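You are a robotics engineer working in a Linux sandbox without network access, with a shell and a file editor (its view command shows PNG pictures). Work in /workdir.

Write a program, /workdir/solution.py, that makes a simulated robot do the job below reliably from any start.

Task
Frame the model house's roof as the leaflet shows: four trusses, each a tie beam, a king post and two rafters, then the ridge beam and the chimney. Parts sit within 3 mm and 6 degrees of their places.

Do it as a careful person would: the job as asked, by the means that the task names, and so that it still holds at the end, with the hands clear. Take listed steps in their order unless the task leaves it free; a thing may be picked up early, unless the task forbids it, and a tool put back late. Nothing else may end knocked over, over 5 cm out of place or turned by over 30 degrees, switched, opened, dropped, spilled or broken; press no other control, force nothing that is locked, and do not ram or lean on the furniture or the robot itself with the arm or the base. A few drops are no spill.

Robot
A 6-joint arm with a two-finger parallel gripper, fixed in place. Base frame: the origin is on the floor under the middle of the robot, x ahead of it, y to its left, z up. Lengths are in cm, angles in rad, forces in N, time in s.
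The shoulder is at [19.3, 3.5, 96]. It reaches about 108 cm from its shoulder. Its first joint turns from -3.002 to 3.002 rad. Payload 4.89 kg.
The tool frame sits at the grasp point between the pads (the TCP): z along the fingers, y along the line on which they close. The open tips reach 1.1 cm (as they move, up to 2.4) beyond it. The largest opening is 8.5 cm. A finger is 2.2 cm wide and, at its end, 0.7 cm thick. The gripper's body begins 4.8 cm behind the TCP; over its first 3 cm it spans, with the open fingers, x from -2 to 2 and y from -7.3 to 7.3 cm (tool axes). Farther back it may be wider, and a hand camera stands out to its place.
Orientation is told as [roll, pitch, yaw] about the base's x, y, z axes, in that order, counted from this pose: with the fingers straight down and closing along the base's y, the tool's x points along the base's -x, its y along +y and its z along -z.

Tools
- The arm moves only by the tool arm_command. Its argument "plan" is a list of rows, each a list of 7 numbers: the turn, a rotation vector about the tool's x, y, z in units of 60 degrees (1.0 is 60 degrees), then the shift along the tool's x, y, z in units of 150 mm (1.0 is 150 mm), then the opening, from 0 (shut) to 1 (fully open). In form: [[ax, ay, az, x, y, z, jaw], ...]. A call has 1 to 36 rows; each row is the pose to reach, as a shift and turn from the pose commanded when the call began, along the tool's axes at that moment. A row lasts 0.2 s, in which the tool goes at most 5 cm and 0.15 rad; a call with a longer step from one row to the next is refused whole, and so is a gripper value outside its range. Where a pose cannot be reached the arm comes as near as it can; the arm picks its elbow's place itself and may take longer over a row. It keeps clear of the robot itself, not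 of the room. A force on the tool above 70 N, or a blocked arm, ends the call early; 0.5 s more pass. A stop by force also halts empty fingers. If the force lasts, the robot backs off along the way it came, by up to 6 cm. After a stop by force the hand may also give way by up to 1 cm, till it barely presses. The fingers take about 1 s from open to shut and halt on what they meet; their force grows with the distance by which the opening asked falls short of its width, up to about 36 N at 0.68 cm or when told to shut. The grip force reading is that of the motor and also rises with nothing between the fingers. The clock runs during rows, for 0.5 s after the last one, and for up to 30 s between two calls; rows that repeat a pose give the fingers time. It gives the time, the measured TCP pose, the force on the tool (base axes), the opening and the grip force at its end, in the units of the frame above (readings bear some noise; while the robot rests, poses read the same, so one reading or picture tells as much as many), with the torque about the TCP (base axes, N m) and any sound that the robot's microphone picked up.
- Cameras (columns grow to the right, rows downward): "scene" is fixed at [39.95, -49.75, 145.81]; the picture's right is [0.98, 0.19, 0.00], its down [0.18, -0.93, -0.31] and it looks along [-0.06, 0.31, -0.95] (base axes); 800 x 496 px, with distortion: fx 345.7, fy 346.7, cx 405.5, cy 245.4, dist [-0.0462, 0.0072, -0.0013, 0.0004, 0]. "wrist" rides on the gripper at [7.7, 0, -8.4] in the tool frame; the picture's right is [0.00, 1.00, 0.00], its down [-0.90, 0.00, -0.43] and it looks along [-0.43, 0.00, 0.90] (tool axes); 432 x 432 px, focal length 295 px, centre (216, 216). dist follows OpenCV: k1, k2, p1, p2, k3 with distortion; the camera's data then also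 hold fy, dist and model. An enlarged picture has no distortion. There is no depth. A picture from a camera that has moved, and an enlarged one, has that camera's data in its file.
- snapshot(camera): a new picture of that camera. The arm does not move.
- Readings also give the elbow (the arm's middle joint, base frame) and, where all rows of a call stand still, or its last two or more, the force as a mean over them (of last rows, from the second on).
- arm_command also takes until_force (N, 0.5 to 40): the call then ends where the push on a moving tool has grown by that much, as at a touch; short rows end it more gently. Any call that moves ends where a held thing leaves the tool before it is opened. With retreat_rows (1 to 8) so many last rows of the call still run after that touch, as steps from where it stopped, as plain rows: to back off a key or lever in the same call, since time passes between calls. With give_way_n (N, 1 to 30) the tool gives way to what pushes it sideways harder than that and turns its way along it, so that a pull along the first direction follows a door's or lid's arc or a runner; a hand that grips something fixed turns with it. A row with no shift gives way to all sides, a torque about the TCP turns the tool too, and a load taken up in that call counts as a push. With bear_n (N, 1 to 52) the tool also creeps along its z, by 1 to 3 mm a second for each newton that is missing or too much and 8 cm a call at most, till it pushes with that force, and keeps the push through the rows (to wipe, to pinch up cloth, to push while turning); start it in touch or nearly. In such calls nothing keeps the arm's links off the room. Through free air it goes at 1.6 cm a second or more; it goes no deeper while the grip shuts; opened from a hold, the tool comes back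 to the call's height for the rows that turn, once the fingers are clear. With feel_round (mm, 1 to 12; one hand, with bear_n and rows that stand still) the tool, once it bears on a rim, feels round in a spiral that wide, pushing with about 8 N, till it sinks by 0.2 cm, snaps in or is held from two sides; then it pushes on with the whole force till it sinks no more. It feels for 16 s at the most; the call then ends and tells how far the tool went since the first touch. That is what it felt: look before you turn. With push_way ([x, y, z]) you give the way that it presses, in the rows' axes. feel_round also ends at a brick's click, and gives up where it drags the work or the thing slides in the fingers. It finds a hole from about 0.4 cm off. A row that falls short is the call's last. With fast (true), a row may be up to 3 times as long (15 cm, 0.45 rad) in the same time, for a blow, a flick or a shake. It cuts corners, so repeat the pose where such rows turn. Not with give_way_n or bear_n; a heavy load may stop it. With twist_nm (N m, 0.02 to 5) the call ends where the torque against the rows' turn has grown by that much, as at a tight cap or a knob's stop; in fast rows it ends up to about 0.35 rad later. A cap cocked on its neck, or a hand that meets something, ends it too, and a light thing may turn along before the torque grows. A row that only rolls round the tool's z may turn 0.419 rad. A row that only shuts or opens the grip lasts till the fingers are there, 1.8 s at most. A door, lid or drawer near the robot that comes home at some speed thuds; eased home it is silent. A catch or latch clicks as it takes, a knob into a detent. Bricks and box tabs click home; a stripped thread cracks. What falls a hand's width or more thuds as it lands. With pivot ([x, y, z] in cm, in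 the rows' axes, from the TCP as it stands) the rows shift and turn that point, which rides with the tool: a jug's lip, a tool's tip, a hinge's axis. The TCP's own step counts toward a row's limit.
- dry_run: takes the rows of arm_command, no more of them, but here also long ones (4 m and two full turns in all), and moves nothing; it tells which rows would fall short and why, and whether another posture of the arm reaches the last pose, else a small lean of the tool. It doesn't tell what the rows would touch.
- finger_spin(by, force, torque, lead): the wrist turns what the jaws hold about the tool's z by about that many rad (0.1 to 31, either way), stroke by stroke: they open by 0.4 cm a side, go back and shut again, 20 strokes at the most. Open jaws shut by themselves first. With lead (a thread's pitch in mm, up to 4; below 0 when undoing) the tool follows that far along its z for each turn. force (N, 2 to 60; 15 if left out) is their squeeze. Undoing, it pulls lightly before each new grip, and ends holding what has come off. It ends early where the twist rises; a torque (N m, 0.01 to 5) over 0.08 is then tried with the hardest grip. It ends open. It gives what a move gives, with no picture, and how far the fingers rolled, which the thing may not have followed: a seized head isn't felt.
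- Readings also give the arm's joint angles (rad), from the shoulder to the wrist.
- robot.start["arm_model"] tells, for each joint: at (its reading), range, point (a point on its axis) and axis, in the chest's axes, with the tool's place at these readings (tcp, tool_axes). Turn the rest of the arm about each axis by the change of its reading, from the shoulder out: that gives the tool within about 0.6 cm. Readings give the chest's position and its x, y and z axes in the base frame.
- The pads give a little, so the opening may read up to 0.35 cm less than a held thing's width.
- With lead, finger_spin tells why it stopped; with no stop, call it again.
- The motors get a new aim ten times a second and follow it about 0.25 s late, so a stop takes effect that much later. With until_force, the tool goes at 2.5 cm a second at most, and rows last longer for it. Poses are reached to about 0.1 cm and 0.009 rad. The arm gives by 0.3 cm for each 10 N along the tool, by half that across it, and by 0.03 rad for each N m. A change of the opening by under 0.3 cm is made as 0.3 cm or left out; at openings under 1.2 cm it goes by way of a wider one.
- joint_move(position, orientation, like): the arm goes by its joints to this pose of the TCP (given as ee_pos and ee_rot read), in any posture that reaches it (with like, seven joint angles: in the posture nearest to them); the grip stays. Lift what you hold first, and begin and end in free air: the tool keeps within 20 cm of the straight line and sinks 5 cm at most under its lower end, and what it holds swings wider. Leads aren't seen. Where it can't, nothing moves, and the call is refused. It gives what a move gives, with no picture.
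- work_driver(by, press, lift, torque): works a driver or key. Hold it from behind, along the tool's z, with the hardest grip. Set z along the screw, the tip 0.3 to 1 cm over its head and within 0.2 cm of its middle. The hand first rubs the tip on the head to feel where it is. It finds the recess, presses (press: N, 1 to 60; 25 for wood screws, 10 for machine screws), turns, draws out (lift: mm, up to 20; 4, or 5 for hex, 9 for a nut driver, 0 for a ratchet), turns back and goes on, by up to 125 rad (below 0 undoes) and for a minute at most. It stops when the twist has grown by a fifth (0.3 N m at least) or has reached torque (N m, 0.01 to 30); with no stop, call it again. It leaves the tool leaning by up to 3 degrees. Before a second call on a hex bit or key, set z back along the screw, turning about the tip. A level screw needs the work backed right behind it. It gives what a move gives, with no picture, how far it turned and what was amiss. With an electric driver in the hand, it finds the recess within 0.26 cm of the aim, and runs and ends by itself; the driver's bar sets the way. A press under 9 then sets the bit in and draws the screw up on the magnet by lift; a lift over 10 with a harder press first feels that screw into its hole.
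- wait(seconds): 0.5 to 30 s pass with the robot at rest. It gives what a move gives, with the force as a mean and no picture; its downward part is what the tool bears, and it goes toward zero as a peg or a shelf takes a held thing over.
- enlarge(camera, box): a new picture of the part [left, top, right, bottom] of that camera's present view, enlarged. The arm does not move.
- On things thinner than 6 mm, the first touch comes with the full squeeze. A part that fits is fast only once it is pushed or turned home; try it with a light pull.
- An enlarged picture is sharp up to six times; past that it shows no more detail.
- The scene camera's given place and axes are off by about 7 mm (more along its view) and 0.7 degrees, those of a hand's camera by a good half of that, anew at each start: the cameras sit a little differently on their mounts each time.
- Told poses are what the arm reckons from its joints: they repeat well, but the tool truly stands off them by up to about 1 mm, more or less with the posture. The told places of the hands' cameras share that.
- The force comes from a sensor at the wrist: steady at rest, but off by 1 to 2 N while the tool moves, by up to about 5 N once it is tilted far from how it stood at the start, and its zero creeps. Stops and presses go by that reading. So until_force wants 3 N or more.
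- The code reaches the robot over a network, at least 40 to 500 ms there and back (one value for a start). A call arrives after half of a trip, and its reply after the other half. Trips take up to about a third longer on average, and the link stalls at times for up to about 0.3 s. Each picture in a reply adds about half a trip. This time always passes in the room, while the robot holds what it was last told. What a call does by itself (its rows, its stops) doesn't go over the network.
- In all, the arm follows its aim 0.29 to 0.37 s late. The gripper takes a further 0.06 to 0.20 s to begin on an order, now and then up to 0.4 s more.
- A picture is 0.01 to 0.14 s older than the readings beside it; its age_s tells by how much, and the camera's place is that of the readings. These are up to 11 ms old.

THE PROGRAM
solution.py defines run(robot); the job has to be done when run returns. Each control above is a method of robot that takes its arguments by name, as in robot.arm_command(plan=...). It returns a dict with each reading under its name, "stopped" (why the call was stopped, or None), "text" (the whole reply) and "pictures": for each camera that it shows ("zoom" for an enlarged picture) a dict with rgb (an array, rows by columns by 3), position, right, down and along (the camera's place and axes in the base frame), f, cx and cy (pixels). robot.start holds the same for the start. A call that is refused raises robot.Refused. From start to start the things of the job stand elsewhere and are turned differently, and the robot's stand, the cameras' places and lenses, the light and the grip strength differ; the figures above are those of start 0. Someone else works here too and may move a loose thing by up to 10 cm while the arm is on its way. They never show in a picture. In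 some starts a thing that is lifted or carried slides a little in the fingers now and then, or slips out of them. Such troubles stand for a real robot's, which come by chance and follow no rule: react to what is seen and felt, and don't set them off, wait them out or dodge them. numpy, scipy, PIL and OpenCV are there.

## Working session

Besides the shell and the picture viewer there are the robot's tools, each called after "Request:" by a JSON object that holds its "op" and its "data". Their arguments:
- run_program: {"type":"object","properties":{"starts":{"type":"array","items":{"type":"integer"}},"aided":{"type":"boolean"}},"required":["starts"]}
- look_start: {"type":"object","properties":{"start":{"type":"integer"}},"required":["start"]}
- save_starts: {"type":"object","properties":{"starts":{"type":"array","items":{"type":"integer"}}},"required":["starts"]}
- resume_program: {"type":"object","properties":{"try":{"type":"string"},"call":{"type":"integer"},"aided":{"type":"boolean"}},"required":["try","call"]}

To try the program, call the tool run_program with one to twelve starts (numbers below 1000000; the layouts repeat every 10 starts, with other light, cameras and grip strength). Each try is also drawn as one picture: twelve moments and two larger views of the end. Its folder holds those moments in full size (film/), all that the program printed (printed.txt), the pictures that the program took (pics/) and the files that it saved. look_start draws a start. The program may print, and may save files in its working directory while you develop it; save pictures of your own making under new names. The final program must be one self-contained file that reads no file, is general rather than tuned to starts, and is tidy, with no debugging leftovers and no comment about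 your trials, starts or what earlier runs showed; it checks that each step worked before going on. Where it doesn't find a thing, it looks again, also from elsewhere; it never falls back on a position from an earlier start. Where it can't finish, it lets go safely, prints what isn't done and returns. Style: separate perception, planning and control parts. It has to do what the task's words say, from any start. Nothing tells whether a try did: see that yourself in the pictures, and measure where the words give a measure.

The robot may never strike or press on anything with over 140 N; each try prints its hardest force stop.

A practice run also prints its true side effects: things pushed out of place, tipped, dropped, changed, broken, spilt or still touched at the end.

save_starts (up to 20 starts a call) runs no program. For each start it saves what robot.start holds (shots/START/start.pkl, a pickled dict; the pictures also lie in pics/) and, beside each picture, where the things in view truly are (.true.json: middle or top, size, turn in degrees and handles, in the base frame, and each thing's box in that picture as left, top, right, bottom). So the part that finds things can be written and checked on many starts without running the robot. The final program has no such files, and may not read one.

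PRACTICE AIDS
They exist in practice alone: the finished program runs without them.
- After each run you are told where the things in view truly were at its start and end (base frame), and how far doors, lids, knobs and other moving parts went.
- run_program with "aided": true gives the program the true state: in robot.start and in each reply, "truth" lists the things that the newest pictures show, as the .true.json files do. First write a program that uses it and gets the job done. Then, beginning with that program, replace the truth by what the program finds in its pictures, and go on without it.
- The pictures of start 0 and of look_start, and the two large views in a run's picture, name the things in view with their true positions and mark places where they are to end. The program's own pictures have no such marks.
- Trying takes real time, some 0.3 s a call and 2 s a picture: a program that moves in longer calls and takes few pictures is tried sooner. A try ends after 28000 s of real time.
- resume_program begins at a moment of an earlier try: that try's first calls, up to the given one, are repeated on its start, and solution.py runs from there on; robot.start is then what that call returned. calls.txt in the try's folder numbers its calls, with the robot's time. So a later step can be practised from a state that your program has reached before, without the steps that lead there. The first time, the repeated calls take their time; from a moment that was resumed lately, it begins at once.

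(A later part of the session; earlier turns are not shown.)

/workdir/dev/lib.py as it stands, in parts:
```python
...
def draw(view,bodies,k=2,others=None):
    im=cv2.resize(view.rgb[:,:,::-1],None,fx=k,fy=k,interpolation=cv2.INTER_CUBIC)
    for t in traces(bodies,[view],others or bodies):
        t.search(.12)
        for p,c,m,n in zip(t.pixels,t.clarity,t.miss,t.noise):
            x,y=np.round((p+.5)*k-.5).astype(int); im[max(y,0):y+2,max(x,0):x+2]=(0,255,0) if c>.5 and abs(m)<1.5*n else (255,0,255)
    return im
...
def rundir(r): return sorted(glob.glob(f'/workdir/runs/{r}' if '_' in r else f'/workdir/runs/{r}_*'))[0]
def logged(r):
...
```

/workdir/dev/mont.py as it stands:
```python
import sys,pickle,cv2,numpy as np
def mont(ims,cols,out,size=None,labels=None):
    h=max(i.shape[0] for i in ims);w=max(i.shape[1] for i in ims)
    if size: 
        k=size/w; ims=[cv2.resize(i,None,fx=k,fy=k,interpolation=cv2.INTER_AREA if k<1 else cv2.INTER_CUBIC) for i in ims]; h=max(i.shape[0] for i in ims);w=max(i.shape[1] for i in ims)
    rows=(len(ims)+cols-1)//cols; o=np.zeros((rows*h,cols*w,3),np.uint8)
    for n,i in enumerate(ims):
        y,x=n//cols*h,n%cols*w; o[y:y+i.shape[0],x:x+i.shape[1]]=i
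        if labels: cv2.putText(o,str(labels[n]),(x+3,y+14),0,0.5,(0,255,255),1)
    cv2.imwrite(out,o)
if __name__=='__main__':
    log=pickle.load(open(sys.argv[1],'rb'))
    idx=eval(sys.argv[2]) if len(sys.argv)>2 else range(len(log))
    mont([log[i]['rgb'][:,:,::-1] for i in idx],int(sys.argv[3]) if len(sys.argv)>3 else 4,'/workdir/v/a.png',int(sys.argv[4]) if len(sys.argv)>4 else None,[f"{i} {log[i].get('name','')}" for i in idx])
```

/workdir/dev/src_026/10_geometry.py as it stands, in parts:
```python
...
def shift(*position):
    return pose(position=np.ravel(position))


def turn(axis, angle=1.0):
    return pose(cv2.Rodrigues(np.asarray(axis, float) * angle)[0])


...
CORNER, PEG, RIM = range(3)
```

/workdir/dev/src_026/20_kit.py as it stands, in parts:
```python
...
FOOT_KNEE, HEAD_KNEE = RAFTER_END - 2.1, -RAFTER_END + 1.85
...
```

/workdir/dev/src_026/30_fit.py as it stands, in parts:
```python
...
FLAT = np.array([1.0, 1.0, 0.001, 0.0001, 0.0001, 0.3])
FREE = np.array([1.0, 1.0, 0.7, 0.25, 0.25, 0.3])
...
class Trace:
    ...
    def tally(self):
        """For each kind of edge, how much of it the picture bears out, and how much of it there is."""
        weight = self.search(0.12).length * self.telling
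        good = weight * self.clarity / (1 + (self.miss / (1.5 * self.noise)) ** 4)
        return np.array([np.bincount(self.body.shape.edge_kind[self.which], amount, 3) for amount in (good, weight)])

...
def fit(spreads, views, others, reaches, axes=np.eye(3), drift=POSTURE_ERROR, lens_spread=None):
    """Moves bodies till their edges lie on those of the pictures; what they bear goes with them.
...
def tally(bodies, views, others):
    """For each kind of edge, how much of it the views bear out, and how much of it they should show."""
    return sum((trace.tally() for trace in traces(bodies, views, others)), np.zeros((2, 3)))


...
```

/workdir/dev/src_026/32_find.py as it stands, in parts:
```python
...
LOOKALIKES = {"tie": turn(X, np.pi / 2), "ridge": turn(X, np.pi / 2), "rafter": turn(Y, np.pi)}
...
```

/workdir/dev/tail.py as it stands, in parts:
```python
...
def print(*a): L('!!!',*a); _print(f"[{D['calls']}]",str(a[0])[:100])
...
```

```bash
cd /workdir && export OMP_NUM_THREADS=1; dev/lg 026_start73 256 305 190; echo; dev/lg 026_start77 166 231 190 | grep -v "sight\|press\|grip" | head -30; echo; dev/lg 026_start75 604 676 190; echo; dev/lg 026_start78 696 807 190 | grep -v "sight\|press\|grip" | head -40
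```

```text
[256] PUT king post 2
[257] SABOTAGE 15 None
[257] !!! Trying again: let go on purpose.
[257] DROP post [45.3 53.4 95.1] house frame [-0. -3. 21.1]
[258] grip 3.0 gap 3.0 0.1 F [-0.2, 0.0, -0.6]
[264] detect post [([42.0, 54.6, 77.9], 0.85, False)] missing 0 1.0s
[268] examine pic 108 post True 0.92 False [45.14 51.74 75.48][1.3 -59.5 -43.7] moved [0.03 -0.01 0.][-0.2 -0.1 -0.]
[268] route post [42. 54.6 78.] inf [] 0.3s
[268] route post [79.9 26.8 79.5] 3.7 [(1.4, 3.0, 'house', 'lean 0 camz 0.00')] 0.2s
[268] TAKE post [79.89 26.77 74.57][-0. -0. 153.1] tip [0. 0. 6.4] lean 0 camz 0.00
[271] follow pic 109 post True 0.94 True [79.93 26.65 74.57][-0. -0. 153.1] moved [-0.09 0.08 0.][-0. -0. 0.]
[273] grip 0 gap 1.4 28.3 F [-0.2, 0.2, -0.1]
[274] PUT king post 2
[276] sight pic 110 load 0.91 slid [0. -0.01] 0.3 house 0.87 [-0.04 -0.] off [0.03 -0.04 10.83] [-0.1 0.2 -0.1]
[279] sight pic 111 load 0.91 slid [-0.01 0.01] 0.3 house 0.91 [0.01 -0.02] off [-0.07 -0.01 1.65] [-0.1 0.5 -0.2]
[281] press True twist 0.02 dF [0. 0. 0.3] short [-0. 0.01 0.01]
[282] press False twist 0.09 dF [-0.4 -1.1 4.4] short [0.01 0.01 0.25]
[283] sight pic 112 load 0.90 slid [-0. 0.] 0.3 house 0.87 [0.03 0.] off [-0.04 0.01 0.05] [0. 0.3 -0.1]
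[284] grip 3.0 gap 3.0 0.0 F [-0.1, -0.2, -0.1]
[286] follow pic 113 post True 0.83 False [45.25 53.46 79.4][0.1 -0.6 137.7] moved [0.01 0.01 -0.][0. -0.3 0.]
[286] ENTER king post 2 True [0.08 -0.02 0.05][0. -0.6 -0.1]
[286] route post [42. 54.6 78.] inf [] 0.3s
[286] route post [77.8 22.6 79.5] 3.5 [(1.4, 3.0, 'house', 'lean 0 camz 0.00')] 0.1s
[286] TAKE post [77.76 22.57 74.57][-0. -0. 153.4] tip [0. 0. 5.4] lean 0 camz 0.00
[289] follow pic 114 post True 0.96 True [77.81 22.49 74.57][-0. -0. 153.2] moved [-0.08 0.05 0.][-0. -0. -0.2]
[291] grip 0 gap 1.4 28.8 F [-0.8, -0.1, 0.0]
[292] PUT king post 3
[294] sight pic 115 load 0.89 slid [-0.04 -0.03] 0.5 house 0.91 [-0.02 -0.03] off [-0. -0.08 10.84] [-0.1 0.3 0.]
[297] sight pic 116 load 0.92 slid [0. -0.01] 0.2 house 0.87 [0.02 0.04] off [-0.04 -0.07 1.63] [0.1 -0. 0.1]
[299] press True twist 0.02 dF [0.1 -0.2 0.2] short [-0.05 -0.04 0.01]
[300] press False twist 0.03 dF [-1. -0.4 4.9] short [-0.05 -0.02 0.25]
[301] sight pic 117 load 0.91 slid [-0. 0.] 0.1 house 0.83 [-0. 0.01] off [-0.02 -0.03 0.04] [0.1 0.2 0.]
[302] grip 3.0 gap 3.0 0.0 F [-0.3, 0.1, -0.4]
[304] follow pic 118 post True 0.85 False [49.24 57.88 79.36][0.1 -0.7 137.9] moved [0.04 -0.01 -0.04][0.1 -0.4 0.1]
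[304] ENTER king post 3 True [0.08 0.04 0.01][0. -0.7 0.1]
[304] route post [42. 54.6 78.] inf [] 0.3s
[304] route post [42. 54.6 78.] inf [] 0.6s
[304] DRAG post [42. 54.6 78.] None 0.2s
[304] !!! Trying again: no post can be reached.
[304] route post [42. 54.6 78.] inf [] 0.3s
[304] route post [42. 54.6 78.] inf [] 0.5s
[304] DRAG post [42. 54.6 78.] None 0.2s
[304] !!! Trying again: no post can be reached.
[304] route post [42. 54.6 78.] inf [] 0.3s
[304] route post [42. 54.6 78.] inf [] 0.5s
[304] DRAG post [42. 54.6 78.] None 0.2s
[304] !!! Trying again: no post can be reached.
[304] TAKE STOCK

[166] PUT king post 1
[167] SABOTAGE 15 None
[167] !!! Trying again: let go on purpose.
[167] DROP post [33.8 41.9 88.7] house frame [-0. -9. 14.8]
[174] detect post [([36.9, 44.5, 77.5], 0.8, False)] missing 0 0.8s
[178] examine pic 66 post True 0.84 False [33.58 47.48 79.65][-179.7 63.9 138.8] moved [0.03 0.01 -0.02][-0.1 -0.3 0.6]
[178] route post [36.9 44.6 77.5] inf [] 0.1s
[178] route post [61.3 13.2 79.4] 3.4 [(1.4, 3.0, 'house', 'lean 0 camz 0.00')] 0.1s
[178] TAKE post [61.25 13.25 74.52][0. -0. 127.] tip [0. 0. 4.] lean 0 camz 0.00
[181] follow pic 67 post True 0.93 True [61.26 13.13 74.52][0. -0. 127.3] moved [-0.1 0.07 0.][-0. -0. 0.3]
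[184] PUT king post 1
[195] follow pic 71 post True 0.84 False [33.84 41.88 79.33][-0. -0.6 -43.2] moved [-0.04 -0.02 -0.1][-0. -0.5 -0.]
[195] ENTER king post 1 True [0.01 -0.05 -0.][0. -0.5 0.]
[195] route post [36.9 44.6 77.5] inf [] 0.1s
[195] route post [68.7 19. 79.4] 3.7 [(1.4, 3.0, 'house', 'lean 0 camz 0.00')] 0.1s
[195] TAKE post [68.72 18.96 74.52][-0. 0. 127.5] tip [0. 0. 6.4] lean 0 camz 0.00
[198] follow pic 72 post True 0.93 True [68.54 19.02 74.52][-0. 0. 127.3] moved [0.15 0.1 0.][-0. 0. -0.2]
[201] PUT king post 2
[213] follow pic 76 post True 0.83 False [37.95 46.24 79.3][0.1 0.6 136.7] moved [0.01 0.03 -0.04][-0. 0.4 0.1]
[213] ENTER king post 2 True [-0.04 0.01 -0.02][0.1 0.6 -0.]
[213] route post [36.9 44.6 77.5] inf [] 0.1s
[213] route post [72.5 21.8 79.4] 3.5 [(1.4, 3.0, 'house', 'lean 0 camz 0.00')] 0.1s
[213] TAKE post [72.45 21.81 74.52][-0. 0. 127.2] tip [0. 0. 5.4] lean 0 camz 0.00
[216] follow pic 77 post True 0.94 True [72.28 21.87 74.52][-0. 0. 127.4] moved [0.15 0.11 0.][-0. 0. 0.2]
[219] PUT king post 3
[230] follow pic 81 post True 0.82 False [42.03 50.56 79.32][0. 0.6 136.9] moved [-0.01 0.02 -0.03][-0. 0.3 -0.1]
[230] ENTER king post 3 True [-0.07 0.06 0.][-0. 0.5 0.1]
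[230] route post [36.9 44.6 77.5] inf [] 0.1s
[230] route post [36.9 44.6 77.5] inf [] 0.4s
[230] DRAG post [36.9 44.6 77.5] None 0.2s

[604] PUT rafter 3 on the far side
[605] SABOTAGE 30 None
[605] !!! Trying again: let go on purpose.
[605] DROP rafter [67.2 40.5 95.3] house frame [6.1 2.9 21.3]
[606] grip 3.0 gap 3.0 0.0 F [2.3, -1.4, -0.2]
[612] detect rafter [([68.7, 45.9, 77.7], 0.79, False)] missing 0 1.2s
[616] tell_apart 0 -> 15 FLIPPED
[616] examine pic 190 rafter True 0.85 False [68.7 45.79 77.93][4.5 -44.5 -54.1] moved [-0.24 -0.03 -0.1][179.8 0.2 -179.6]
[616] route rafter [68.7 45.8 77.9] inf [] 1.0s
[616] route rafter [17.5 56.1 74.7] 12.4 [(1.35, 2.15, 'holder', 'lean 54 camz -0.59'), (1.4, 3.0, 'house', 'lean 60 camz 0.87')] 0.5s
[616] TAKE rafter [17.51 56.14 74.7][90. -0. 117.3] tip [0.1 0.3 -0.2] lean 45 camz 0.71
[619] follow pic 191 rafter True 0.92 True [17.42 56.2 74.7][90. -0. 117.3] moved [0.1 0. -0.04][-0. 0. -0.]
[621] grip 0 gap 1.36 30.5 F [-1.2, 0.4, 0.2]
[622] PUT holder
[625] sight pic 192 load 0.84 slid [-0.2 0.29] 1.8 holder 0.95 [0. 0.03] off [0.02 0.33 4.98] [-1.7 -0.2 -1.]
[628] sight pic 193 load 0.94 slid [0.02 -0.01] 0.1 holder 0.94 [-0.01 -0.01] off [-0.06 -0.03 2.52] [-0.1 -0.1 0.]
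[629] press True twist 0.06 dF [-0.3 -0.2 -0.4] short [-0.05 0.05 0.]
[630] press False twist 0.01 dF [0. -0.3 3.7] short [-0.08 -0.01 0.21]
[631] sight pic 194 load 0.95 slid [-0.03 -0.01] -0.0 holder 0.97 [0.04 -0.01] off [-0. -0.06 0.03] [0.1 -0.3 0.]
[632] grip 2.95 gap 2.92 0.1 F [-1.2, -0.8, -0.8]
[634] follow pic 195 rafter True 0.94 False [45.9 75.6 78.74][24.9 -88.1 110.1] moved [0.02 0. 0.05][0. 0.1 -1.2]
[634] route rafter [68.7 45.8 77.9] inf [] 1.1s
[634] route rafter [45.9 75.6 78.7] 8.3 [(1.4, 3.0, 'house', 'lean 60 camz 0.87')] 0.1s
[634] TAKE rafter [45.9 75.6 78.74][24.9 -88.1 110.1] tip [0.8 0. -1.1] lean 28 camz -0.47
[637] follow pic 196 rafter True 0.91 False [45.48 75.55 78.78][-4.9 -81. 140.7] moved [0.05 0.33 -0.26][0.9 7.2 1.7]
[637] !!! Trying again: a rafter lies otherwise than thought.
[637] route rafter [68.7 45.8 77.9] inf [] 1.1s
[641] examine pic 198 rafter True 0.96 False [45.68 75.45 78.69][-28. -87.9 163.2] moved [-0.12 -0.06 0.2][-0.7 -7.1 0.2]
[641] route rafter [45.7 75.4 78.7] 8.6 [(1.4, 3.0, 'house', 'lean 30 camz 0.50')] 0.2s
[641] TAKE rafter [45.68 75.45 78.69][-28. -87.9 163.2] tip [1. 0. -1.3] lean 58 camz -0.85
[644] follow pic 199 rafter True 0.81 False [45.61 75.44 78.75][-107.6 -88.6 -117.1] moved [0.06 0.05 -0.04][0. -2.3 0.3]
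[646] send 13 [8] False off [-0.19 -0.02 -0.64] 0.009 F [1.9, -1.3, -0.4] M [0.04, 0.15, 0.07] gap 2.92 [] 
[650] examine pic 201 rafter True 0.96 False [45.66 75.45 78.7][-26.5 -87.9 161.7] moved [-0.05 -0.04 0.03][-0. 2.3 -0.4]
[650] !!! Trying again: the fingers met something on their way to a rafter.
[650] route rafter [68.7 45.8 77.9] inf [] 1.1s
[650] route rafter [45.7 75.4 78.7] 8.9 [(1.4, 3.0, 'house', 'lean 45 camz 0.71')] 0.2s
[650] TAKE rafter [45.66 75.45 78.7][-26.5 -87.9 161.7] tip [-1.4 0. 0.9] lean 43 camz -0.68
[653] follow pic 202 rafter True 0.91 False [45.57 75.51 78.74][-53.8 -88.7 -170.9] moved [0.04 0.02 -0.1][0.1 -1.2 0.1]
[655] grip 0 gap 1.4 30.0 F [2.1, -0.8, 0.0]
[656] PUT rafter 3 on the far side
[658] sight pic 203 load 0.95 slid [-0.02 -0.06] -0.0 house 0.78 [-0. -0.02] off [0.45 0.07 9.62] [0.1 -0. -0.3]
[661] sight pic 204 load 0.97 slid [0.02 -0.04] -0.3 house 0.89 [0.01 0.03] off [0.02 -0.01 1.74] [0.1 -0.4 -0.1]
[662] press True twist 0.00 dF [0.4 0.1 0.] short [0.07 -0.01 0.04]
[663] press False twist 0.17 dF [0.2 0.7 4.] short [0.01 -0.03 0.15]
[664] sight pic 205 load 0.97 slid [0.02 -0.04] -0.6 house 0.91 [0.02 0.] off [0.04 0.01 -0.02] [0.2 -0.8 0.2]
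[665] grip 3.0 gap 3.0 0.1 F [2.1, -0.9, -0.2]
[667] follow pic 206 rafter True 0.95 False [66.95 40.84 83.23][0.1 -0.8 -46.2] moved [-0.01 -0.01 0.13][-0. -0.1 -0.]
[667] ENTER rafter 3 on the far side True [0.05 -0. 0.04][0.1 -0.8 0.3]
[667] route rafter [68.7 45.8 77.9] inf [] 1.2s
[667] route rafter [68.7 45.8 77.9] inf [] 1.2s
[667] DRAG rafter [68.7 45.8 77.9] ('[71.35 42.55 83.05][180. 30. -30.]', 'lean 30 camz -0.50', array([-2.6, 1.5, 0.])) 2.5s
[670] send 12 [4.0] False off [0.12 -0.01 -1.1] 0.000 F [1.8, -0.3, 0.0] M [0.01, 0.22, 0.04] gap 0.0 [] 
[675] tell_apart 0 -> 9 FLIPPED
[675] examine pic 208 rafter True 0.84 False [68.65 45.86 77.91][5.3 -43.8 -53.8] moved [1.9 1.02 -1.98][1. 0.7 0.2]
[675] route rafter [68.6 45.9 77.9] inf [] 1.0s
[675] route rafter [68.6 45.9 77.9] inf [] 1.2s
[675] DRAG rafter [68.6 45.9 77.9] None 2.4s
[675] !!! Trying again: no rafter can be reached.
[675] route rafter [68.6 45.9 77.9] inf [] 1.1s
[675] route rafter [68.6 45.9 77.9] inf [] 1.1s
[675] DRAG rafter [68.6 45.9 77.9] None 2.6s
[675] !!! Trying again: no rafter can be reached.
[675] route rafter [68.6 45.9 77.9] inf [] 1.1s
[675] route rafter [68.6 45.9 77.9] inf [] 1.3s
[675] DRAG rafter [68.6 45.9 77.9] None 2.5s
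[675] !!! Trying again: no rafter can be reached.
[675] TAKE STOCK

[696] PUT ridge beam
[697] SABOTAGE 13 None
[697] !!! Trying again: let go on purpose.
[697] DROP ridge [54.3 -16.8 92.9] house frame [-0.2 -3.1 19.]
[704] detect ridge [] missing 1 1.1s
[712] detect ridge [] missing 1 7.3s
[712] TAKE STOCK
[718] ROOF house 0.81 [-0.01 -0.01] [0.7, 0.69, 0.63, 0.6, 0.74, 0.71, 0.68, 0.68, 0.92, 0.91, 0.88, 0.92, 0.81, 0.87, 0.86, 0.92]
[748] detect ridge [([49.9, -17.2, 80.5], 0.61, False)] missing 0 6.7s
[752] examine pic 243 ridge False 0.42 False [49.95 -17.21 80.47][-62.9 0.1 91.8] moved [-0. 0. 0.][-0. 0. 0.]
[752] LOSE ridge [49.9 -17.2 80.5] 0.42
[758] detect ridge [] missing 1 0.3s
[766] detect ridge [] missing 1 13.9s
[766] TAKE STOCK
[772] ROOF house 0.81 [0.05 -0.01] [0.72, 0.69, 0.62, 0.62, 0.74, 0.72, 0.69, 0.67, 0.92, 0.87, 0.87, 0.85, 0.89, 0.88, 0.89, 0.91]
[802] detect ridge [([50.1, -17.2, 79.9], 0.63, False)] missing 0 8.6s
[806] examine pic 270 ridge True 0.67 False [50.22 -17.16 79.95][2.5 -0. 91.8] moved [0.03 -0.1 0.03][-7.4 0.1 -0.]
[806] route ridge [50.2 -17.2 80.] inf [] 0.7s
[806] route ridge [50.2 -17.2 80.] inf [] 0.9s
[806] DRAG ridge [50.2 -17.2 80.] None 0.5s
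[806] !!! Trying again: no ridge can be reached.
[806] route ridge [50.2 -17.2 80.] inf [] 0.7s
[806] route ridge [50.2 -17.2 80.] inf [] 0.9s
[806] DRAG ridge [50.2 -17.2 80.] None 0.6s
[806] !!! Trying again: no ridge can be reached.
[806] route ridge [50.2 -17.2 80.] inf [] 0.7s
[806] route ridge [50.2 -17.2 80.] inf [] 1.0s
[806] DRAG ridge [50.2 -17.2 80.] None 0.6s
[806] !!! Trying again: no ridge can be reached.
[806] TAKE STOCK
```

```bash
cd /workdir && grep -h -A1 "a part slipped" runs/0*/log.txt | grep DROP | sed 's/.*DROP//' | sed 's/\[[^]]*\] house frame//' | sort | awk '{printf "%s; ", $0} END{print ""}'; ls runs | wc -l
```

```text
 chimney  [24.1 36.9 19.8];  chimney  [25.1 41.4  4.9];  post  [ -9.  -22.4  25.1];  post  [12.6  1.8 18.8];  post  [16.2  7.9 19.2];  rafter  [-11.3  10.6  21.4];  rafter  [-18.2  15.   27.9];  rafter  [-5.9 -9.3  9.8];  rafter  [15.7  1.8 23.2];  rafter  [16.7  0.4 23.9];  rafter  [21.1  7.1  3.8];  rafter  [23.4  4.2 21.8];  rafter  [26.2  7.8 17.1];  rafter  [27.  -5.2 16.1];  tie  [ 0.   9.1 11.3];  tie  [ 36.8 -15.9  14.5];  tie  [ 4.2  3.5 27.2];  tie  [-6.5  0.5 14.9];  tie  [17.4  1.4 14.8];  tie  [20.  -2.7  3.7];  tie  [22.1 17.3  3.7];  tie  [23.9 -2.7  3.7];  tie  [29.   5.1 14.9];  tie  [30.2 18.5 13.8];  tie  [30.7  2.6  3.6]; 
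84
```

```bash
cd /workdir && cat src/40_motion.py; grep -A3 "712.*let go" runs/026_start76/log.txt | cut -c1-170
```

```text
# ======================================================================================================
# Planning: reach, room and ways
# ======================================================================================================

FULL_GAP = 8.5
DOWN = pose(np.diag([-1.0, 1.0, -1.0]))
HAND_MARGINS = np.array([0.0, 0.03, 0.25, 0.3, 0.3, 0.3, 0.6, 0.6, 0.6, 0.6])
LINK_RADIUS = 6.0
# Turns of the first joint, and for each the least turn of the second that keeps the elbow off the robot's body.
ELBOW_CLEAR = (-2.0, -1.7, 0.4, 0.7, 1.6, 1.9), (0.4, -0.5, -0.5, -0.24, -0.07, 0.2)
IN_PASSING = np.array([0.04, 0.01, 0.15, 0.04, 0.15, 0.04])


class Kinematics:
    """The six-joint arm with its elbow up, sized from the robot's own description."""

    def __init__(self, start):
        model = start["arm_model"]
        used = [0, 1, 3, 4, 5, 6]
        point, axis = np.array(model["point"])[used], np.array(model["axis"])[used]
        self.base = point[0] + start["chest position"]
        self.upper = np.linalg.norm(np.cross(point[2] - point[1], axis[1]))
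        self.fore = np.linalg.norm(np.cross(point[3] - point[2], axis[1]))
        self.side = (point[4] - point[0]) @ axis[1]
        self.link = abs((point[5] - point[4]) @ axis[4])
        self.hand = (np.array(model["tcp"]) - point[4]) @ axis[5]
        low, high = np.array(model["range"])[used].T
        self.low = np.maximum(low + 0.06, (-9, -9, 0.36, -9, 0.4, -9))
        self.high = np.minimum(high - 0.06, (9, 9, 2.7, 9, 2.74, 9))
        self.leeway = np.zeros(6)

    def solve(self, T):
        """Joint angles for a tool pose, whatever the joints' ranges; None where there are none."""
        along = T[:3, 2]
        centre = T[:3, 3] - self.hand * along - self.base
        span = np.hypot(*centre[:2])
        if span < self.side + 8:
            return None
        pan = np.arctan2(centre[1], centre[0]) - np.arcsin(self.side / span)
        radial, lateral = np.array([np.cos(pan), np.sin(pan), 0]), np.array([-np.sin(pan), np.cos(pan), 0])
        a_r, a_l, a_z = along @ radial, along @ lateral, along[2]
        pitch = np.arctan2(-a_r, -a_z)
        link = np.cos(pitch) * radial - np.sin(pitch) * Z
        r, z = centre @ radial - self.link * np.cos(pitch), centre[2] + self.link * np.sin(pitch)
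        cosine = (r * r + z * z - self.upper ** 2 - self.fore ** 2) / (2 * self.upper * self.fore)
        if abs(cosine) > 1.01:
            return None
        elbow = np.arccos(np.clip(cosine, -1, 1))
        shoulder = np.arctan2(r, z) - np.arctan2(self.fore * np.sin(elbow), self.upper + self.fore * cosine)
        return np.array([pan, shoulder, elbow, shoulder + elbow - pitch, np.arccos(np.clip(a_l, -1, 1)),
                         np.arctan2(T[:3, 1] @ link, -T[:3, 0] @ link)])

    def strain(self, q):
        """How far each joint is beyond its easy range."""
        strain = np.maximum(self.low - q, q - self.high)
        strain[1] = max(strain[1], np.interp(q[0], *ELBOW_CLEAR) - q[1])
        return strain

    def elbow_clear(self, q):
        """The joint angles with the upper arm tipped forward as far as the robot's body calls for."""
        return q + max(0.0, np.interp(q[0], *ELBOW_CLEAR) - IN_PASSING[1] / 2 - q[1]) * np.array([0, 1, -1, 0, 0, 0])

    def joints(self, T):
        """Joint angles for a tool pose, or None where it is out of easy reach."""
        q = self.solve(T)
        return q if q is not None and (self.strain(q) < self.leeway).all() else None

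    def setting_out(self, T):
        """A copy for ways that begin at T: they may go somewhat beyond the easy range, and as far as T does."""
        wider, q = copy.copy(self), self.solve(T)
        wider.leeway = IN_PASSING if q is None else np.maximum(IN_PASSING, self.strain(q) + 0.03)
        return wider

    def raised(self, T, rise):
        """The pose so much higher, drawn in towards the robot or pushed out as far as its reach calls for."""
        for pull in sorted(np.arange(-int(rise), 1.5 * rise + 0.1, 0.5), key=abs):
            higher = shift(rise * Z - pull * self.outward(T[:3, 3])) @ T
            if self.joints(higher) is not None:
                return higher
        return None

    def skeleton(self, q):
        """The tool's pose, and the points from the elbow out to the back of the hand."""
        radial, lateral = np.array([np.cos(q[0]), np.sin(q[0]), 0]), np.array([-np.sin(q[0]), np.cos(q[0]), 0])
        pitch = q[1] + q[2] - q[3]
        elbow = self.base + self.upper * (np.sin(q[1]) * radial + np.cos(q[1]) * Z)
        wrist = elbow + self.fore * (np.sin(q[1] + q[2]) * radial + np.cos(q[1] + q[2]) * Z)
        link = np.cos(pitch) * radial - np.sin(pitch) * Z
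        along = np.cos(q[4]) * lateral - np.sin(q[4]) * (np.sin(pitch) * radial + np.cos(pitch) * Z)
        centre = wrist + self.side * lateral + self.link * link
        T = frame(np.cross(link, along), along, centre + self.hand * along) @ turn(Z, q[5])
        return T, np.array([elbow, wrist, wrist + self.side * lateral, centre, centre + (self.hand - 18) * along])

    def bearing(self, point):
        return np.arctan2(point[1] - self.base[1], point[0] - self.base[0])

    def outward(self, point):
        return unit((np.asarray(point) - self.base) * (1, 1, 0))


@functools.lru_cache(None)
def hand_solids(gap):
    """The hand's boxes as (inverse pose, half sizes, corners with their margin)."""
    return [(inv(B), half, apply(B, box(*np.outer(half + margin, (-1, 1)).ravel())))
            for (B, half), margin in zip(hand_boxes(gap), HAND_MARGINS)]


@functools.lru_cache(None)
def hand_hull(gap):
    corners = np.vstack([corners * (1, side, 1) for _, _, corners in hand_solids(gap) for side in (1, -1)])
    return corners[ConvexHull(corners).vertices]


def hand_distance(points, gap, room=3.0):
    """How far the nearest of some points, given in the tool frame, is from the hand, if that is less than the room."""
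    points = np.column_stack([points[:, 0], np.abs(points[:, 1]), points[:, 2]])
    for (back, half, corners), margin in zip(hand_solids(gap), HAND_MARGINS):
        close = points[(points[:, 2] < corners[:, 2].max() + room) & (points[:, 2] > corners[:, 2].min() - room)]
        if len(close) and room >= 0:
            outside = np.abs(apply(back, close)) - half
            distance = np.linalg.norm(np.maximum(outside, 0), axis=1) + np.minimum(outside.max(1), 0)
            room = min(room, distance.min() - margin)
    return room


class Space:
    """The things on the table as a cloud of points, to tell how much room the robot and its load have."""

    def __init__(self, kinematics, bodies, table):
        self.kinematics, self.table = kinematics, table
        self.wall = next((inv(body.T)[0] - (0, 0, 0, LEAFLET_DEPTH + 1) for body in bodies if body.kind == "leaflet"), None)
        self.cloud = np.vstack([apply(body.T, body.shape.surface) for body in bodies] or [np.zeros((1, 3))])
        self.coarse = self.cloud[::7]
        self.tree = cKDTree(self.cloud)

    def near(self, point, radius):
        return self.cloud[self.tree.query_ball_point(point, radius, return_sorted=False)]

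    def hand_room(self, T, gap):
        """The least room around hand and arm at a tool pose, up to 3 cm; below zero where they cannot be."""
        q = self.kinematics.joints(T)
        if q is None:
            return -9.0
        corners, joints = apply(T, hand_hull(gap)), self.kinematics.skeleton(q)[1]
        room = min(3.0, corners[:, 2].min() - self.table, joints[:, 2].min() - LINK_RADIUS - self.table,
                   np.hypot(*(np.vstack([joints[3:], corners]) - self.kinematics.base).T[:2]).min() - 16)
        if self.wall is not None:
            room = min(room, -(corners @ self.wall[:3]).max() - self.wall[3], -(joints @ self.wall[:3]).max() - self.wall[3] - LINK_RADIUS)
        if room >= 0:
            room = hand_distance(apply(inv(T), self.near(apply(T, (1, 0, -6)), 14)), gap, room)
        tall = self.coarse[self.coarse[:, 2] > joints[:, 2].min() - LINK_RADIUS - room]
        for a, b in zip(joints[:-1], joints[1:]) if len(tall) and room >= 0 else ():
            share = np.clip((tall - a) @ (b - a) / ((b - a) @ (b - a)), 0, 1)
            room = min(room, np.linalg.norm(tall - a - np.outer(share, b - a), axis=1).min() - LINK_RADIUS)
        return room

    def least_room(self, poses, gap):
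        room = 3.0
        for T in poses:
            room = min(room, self.hand_room(T, gap)) if room >= 0 else room
        return room

    def load_room(self, shape, T, above=-np.inf):
        """The least room around a part at a pose, up to 3 cm, towards all that reaches above a height."""
        room = min(3.0, apply(T, shape.corners)[:, 2].min() - self.table) if above < self.table else 3.0
        points = self.near(apply(T, shape.centre), shape.radius + 3)
        points = points[points[:, 2] > above]
        return min(room, shape.depth(apply(inv(T), points)).min()) if len(points) else room

    def room(self, T, gap, load=None):
        """As hand_room, with a load: a body whose pose is given in the tool frame."""
        room = self.hand_room(T, gap)
        return room if load is None or room < 0 else min(room, self.load_room(load.shape, T @ load.T))

    def swing(self, A, B):
        """Poses along which the joints turn evenly from A to B."""
        a, b = self.kinematics.joints(A), self.kinematics.joints(B)
        if a is None or b is None:
            return straight(A, B)
        count = int(np.ceil(max(np.abs(b - a).max() / 0.12, np.abs(b - a)[:3].max() / 0.025, 1)))
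        between = (self.kinematics.elbow_clear(a + (b - a) * k / count) for k in range(1, count))
        return [self.kinematics.skeleton(q)[0] for q in between] + [B]

    def way(self, A, B, gap, load=None):
        """Legs that lead from A to B, as low as leaves them room; None if there are none."""
        ends = [max(self.room(T, gap, load), -0.3) for T in (A, B)]

        def clear(poses, need):
            return all(self.room(T, gap, load) >= need for T in poses)

        distance, angle = np.linalg.norm((A - B)[:2, 3]), apart(A, B)[1]
        if distance < 6 and angle < 0.3 and clear(straight(A, B)[:-1], min(*ends, 1.5) - 0.3):
            return [straight(A, B)]
        lowest = self.table + (17 if distance > 15 else 8)
        for height in np.arange(max(min(A[2, 3], B[2, 3]), lowest), self.table + 46, 2.5):
            up, over = (T if T[2, 3] > height - 0.5 else self.kinematics.raised(T, height - T[2, 3]) for T in (A, B))
            if up is None or over is None:
                continue
            across = self.swing(up, over)
            if (clear([up, *across], 2.0) and (up is A or clear(straight(A, up), min(ends[0], 0.3) - 0.3))
                    and (over is B or clear(straight(over, B), min(ends[1], 0.3) - 0.3))):
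                return [straight(A, up)] * (up is not A) + [across] + [straight(over, B)] * (over is not B)
        return None


def straight(A, B, spacing=1.0, turning=0.1):
    distance, angle = apart(A, B)
    count = int(np.ceil(max(distance / spacing, angle / turning, 1)))
    return [blend(A, B, k / count) for k in range(1, count + 1)]

[712 t=1664] !!! Trying again: let go on purpose.
[712 t=1664] DROP ridge [45.3 39.7 94.3] house frame [-4.  -7.7 20.4]
[713 t=1666]   grip 3.0 gap 3.03 0.2 F [-1.5, 0.9, 0.6]
[713 t=1666] --- checkpoint 713 built 16
```

```bash
cd /workdir && export OMP_NUM_THREADS=1 && python3 - <<'E'
exec(open('dev/lib.py').read())
d,V=logged('026_start70')
vs=[V(i)[0] for i in (84,85,86)]; B=V(85)[1]
body=min([b for b in B if b.kind=='rafter'],key=lambda b:np.linalg.norm(b.middle-(73.8,7.9,75.1)))
T0=body.T; ims=[]
for spread,name in ((FLAT,'flat'),(FREE,'free')):
  for sel in ([0,1],[0],[1],[2]):
    views=[vs[i] for i in sel]; out=[]
    for T in (T0,T0@LOOKALIKES['rafter']):
        body.T=T; fit({body:spread},views,B,(0.25,0.15,0.1),drift=0)
        good,total=tally([body],views,B)
        out.append((round(good[RIM] - 0.35 * total[RIM] - 0.65 * (total[CORNER] - good[CORNER]),1),good.round(0),total.round(0)))
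        if sel==[0,1] and name=='flat': ims+=[draw(v,[body],2,B) for v in views]
    print(name,sel,out)
mont(ims,2,'/workdir/v/a.png',None,['a','a','twin','twin'])
E
```

```text
flat [0, 1] [(np.float64(9.4), array([209.,   0.,  59.]), array([251.,   0.,  62.])), (np.float64(12.2), array([230.,   0.,  47.]), array([250.,   0.,  62.]))]
flat [0] [(np.float64(9.0), array([115.,   0.,  31.]), array([132.,   0.,  31.])), (np.float64(-2.6), array([117.,   0.,  18.]), array([132.,   0.,  31.]))]
flat [1] [(np.float64(2.5), array([96.,  0., 29.]), array([119.,   0.,  31.])), (np.float64(5.0), array([109.,   0.,  22.]), array([118.,   0.,  31.]))]
flat [2] [(np.float64(-5.0), array([102.,   0.,  15.]), array([118.,   0.,  26.])), (np.float64(15.2), array([118.,   0.,  25.]), array([120.,   0.,  26.]))]
free [0, 1] [(np.float64(13.2), array([211.,   0.,  61.]), array([251.,   0.,  62.])), (np.float64(11.1), array([228.,   0.,  48.]), array([251.,   0.,  62.]))]
free [0] [(np.float64(8.7), array([116.,   0.,  30.]), array([132.,   0.,  31.])), (np.float64(-10.8), array([112.,   0.,  12.]), array([130.,   0.,  31.]))]
free [1] [(np.float64(5.7), array([98.,  0., 31.]), array([120.,   0.,  31.])), (np.float64(3.9), array([108.,   0.,  21.]), array([118.,   0.,  31.]))]
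free [2] [(np.float64(5.1), array([108.,   0.,  19.]), array([116.,   0.,  25.])), (np.float64(15.2), array([118.,   0.,  24.]), array([119.,   0.,  25.]))]
```

View /workdir/v/a.png

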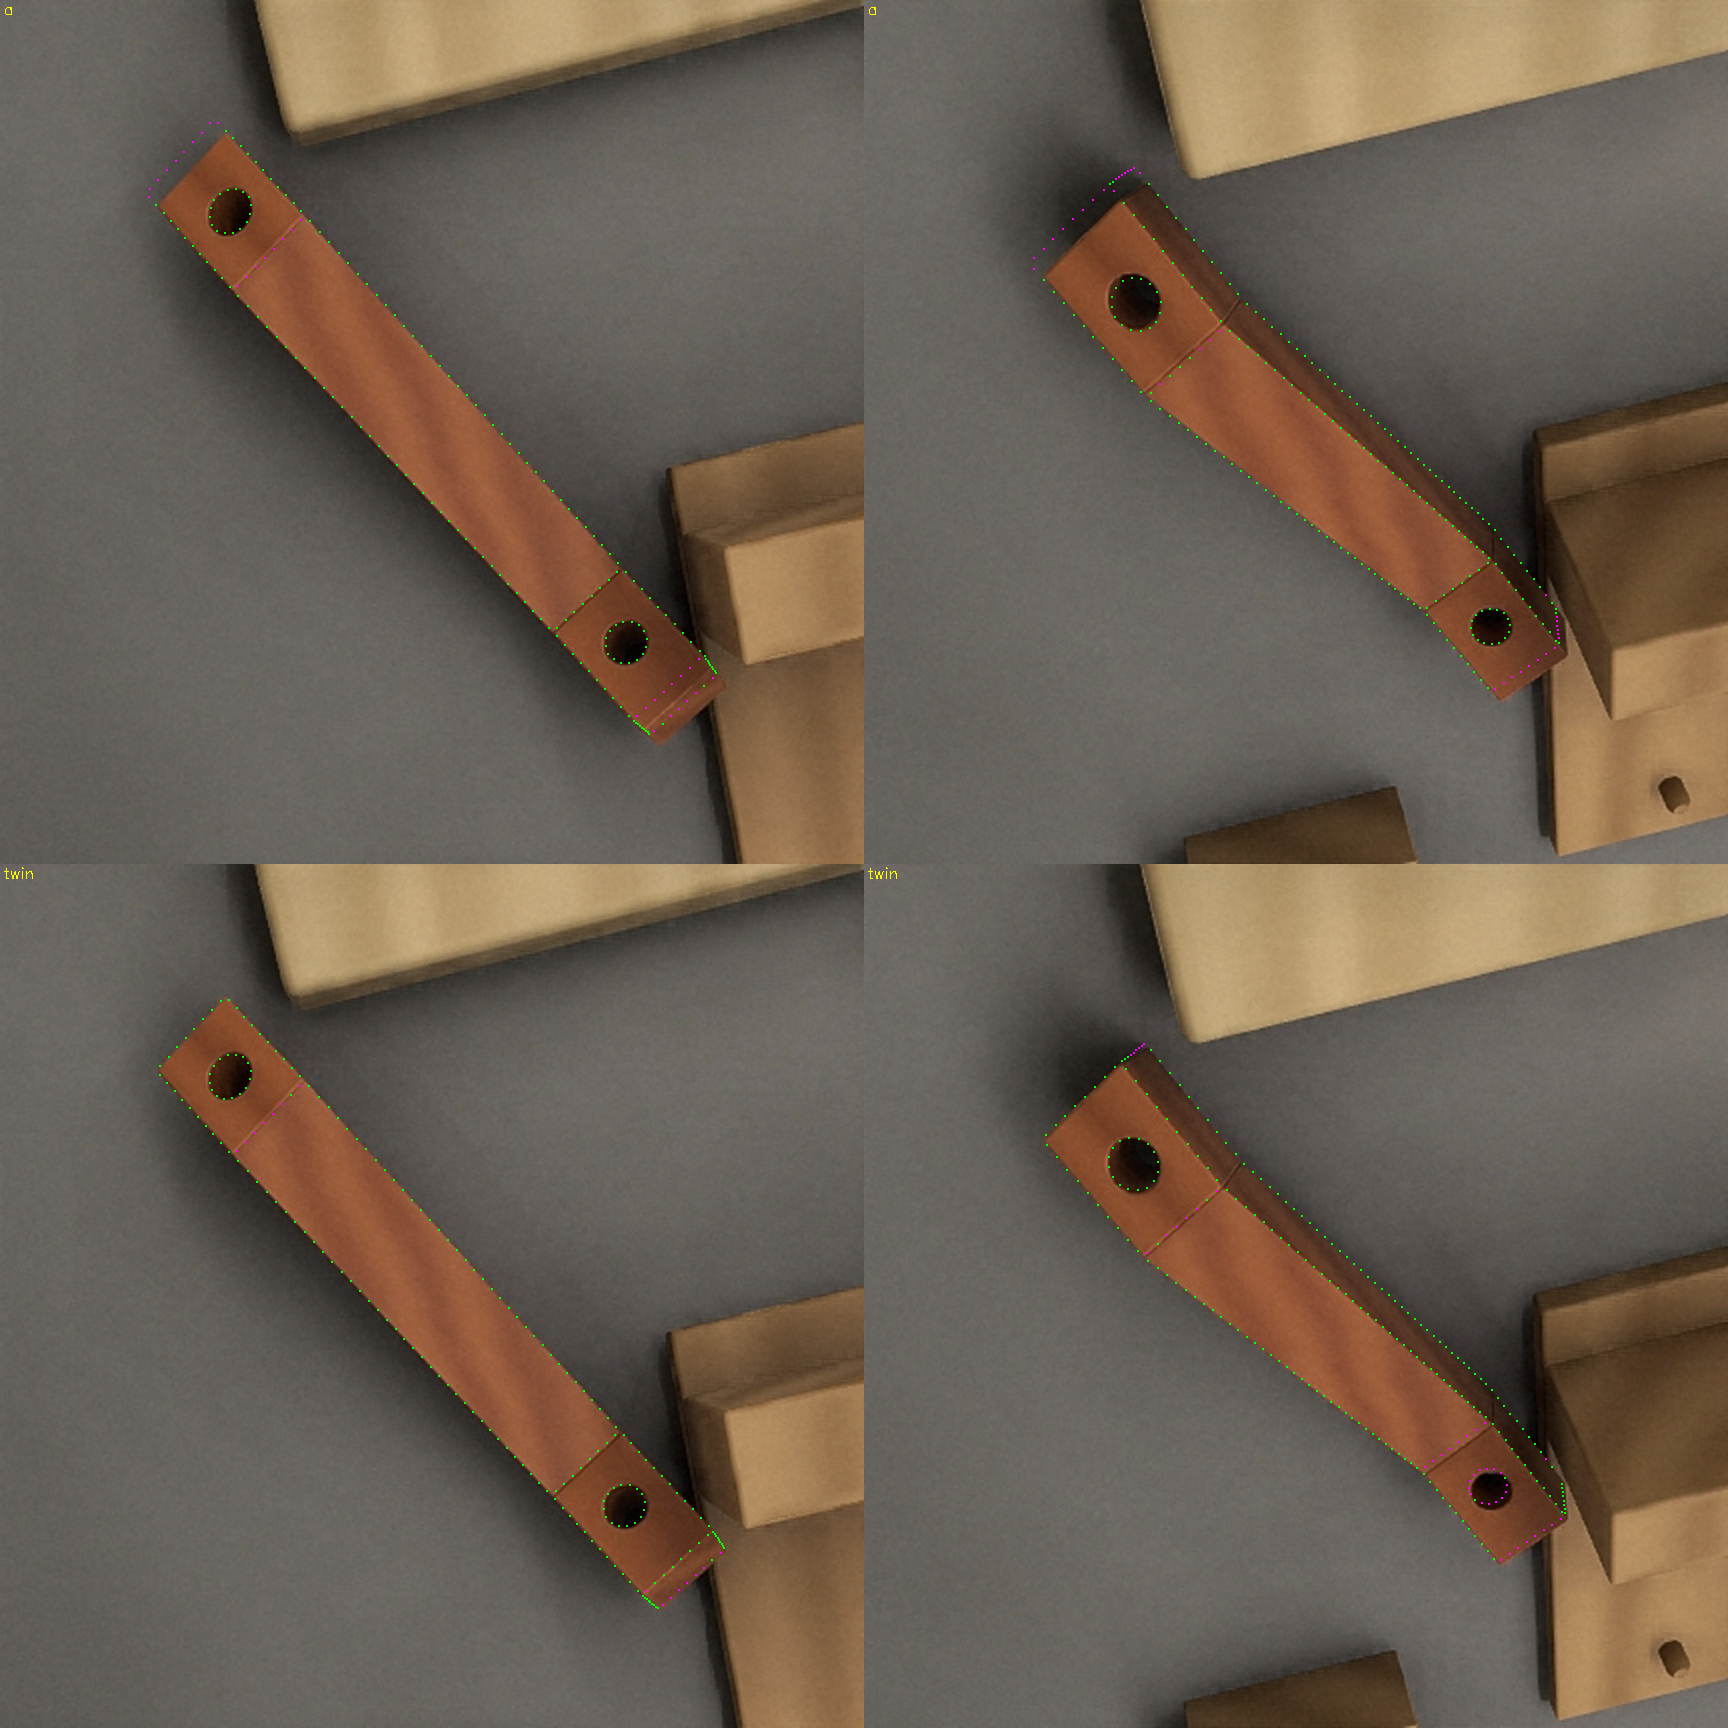

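```bash
cd /workdir && export OMP_NUM_THREADS=1 OPENBLAS_NUM_THREADS=1 && cat > dev/t8.py <<'E'
exec(open('/workdir/dev/lib.py').read())
import re
mid=(FOOT_KNEE+HEAD_KNEE)/2
TW={'centre':turn(Y,np.pi),'bar':shift(mid,0,0)@turn(Y,np.pi)@shift(-mid,0,0)}
def lead(body,T0,tw,views,B,spread,reaches):
    out=[]
    for T in (T0,T0@tw):
        body.T=T; fit({body:spread},views,B,reaches,drift=0)
        good,total=tally([body],views,B); out.append(good[RIM] - 0.35 * total[RIM] - 0.65 * (total[CORNER] - good[CORNER]))
    return out[0]-out[1]
R=[]
for s in sys.argv[1:]:
    d,V=logged(s); L=open(rundir(s)+'/log.txt').read()
    for i,flat,x,y,z in re.findall(r'examine pic (\d+) rafter True \S+ (\w+) \[\s*(\S+)\s+(\S+)\s+(\S+?)\s*\]',L):
        i=int(i); views=[V(i-1)[0],V(i)[0]]; B=V(i)[1]
        body=min([b for b in B if b.kind=='rafter'],key=lambda b:np.linalg.norm(b.T[:3,3]-(float(x),float(y),float(z))))
        T0=body.T; sp=FLAT if flat=='True' else FREE
        r=[lead(body,T0,TW['centre'],views,B,sp,(.25,.15,.1)),lead(body,T0,TW['bar'],views,B,sp,(.25,.15,.1)),lead(body,T0,TW['bar'],views,B,sp,(.3,.25,.15,.1,.1))]
        R.append(r)
        if min(r)<12: print(s,i,np.round(r,1))
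print(len(R),np.percentile(R,[2,10,50],axis=0))
E
(python3 dev/t8.py $(cd runs; ls -d 023_*) > /tmp/a.txt 2>&1 & python3 dev/t8.py $(cd runs; ls -d 026_*) > /tmp/b.txt 2>&1; wait); cat /tmp/a.txt /tmp/b.txt
```

```text
023_start59 135 [-3.  -5.8 -3.7]
81 [[41.725 15.777 16.229]
 [57.697 19.701 20.241]
 [83.063 26.769 26.797]]
026_start70 85 [ -2.8 -20.2 -20.2]
026_start72 102 [ -0.3 -15.  -16.3]
026_start72 120 [10.9  3.7  4.5]
026_start72 355 [0.4 0.3 2.6]
026_start72 380 [46.9  9.6  9.9]
026_start75 129 [28.9 18.1  9.5]
026_start75 208 [28.6 10.2 10.4]
026_start76 127 [21.3  9.7  9.3]
026_start76 197 [19.4  8.8  6.4]
97 [[ 0.319 -0.904  1.084]
 [32.062 14.199 14.792]
 [77.302 26.841 26.648]]
```

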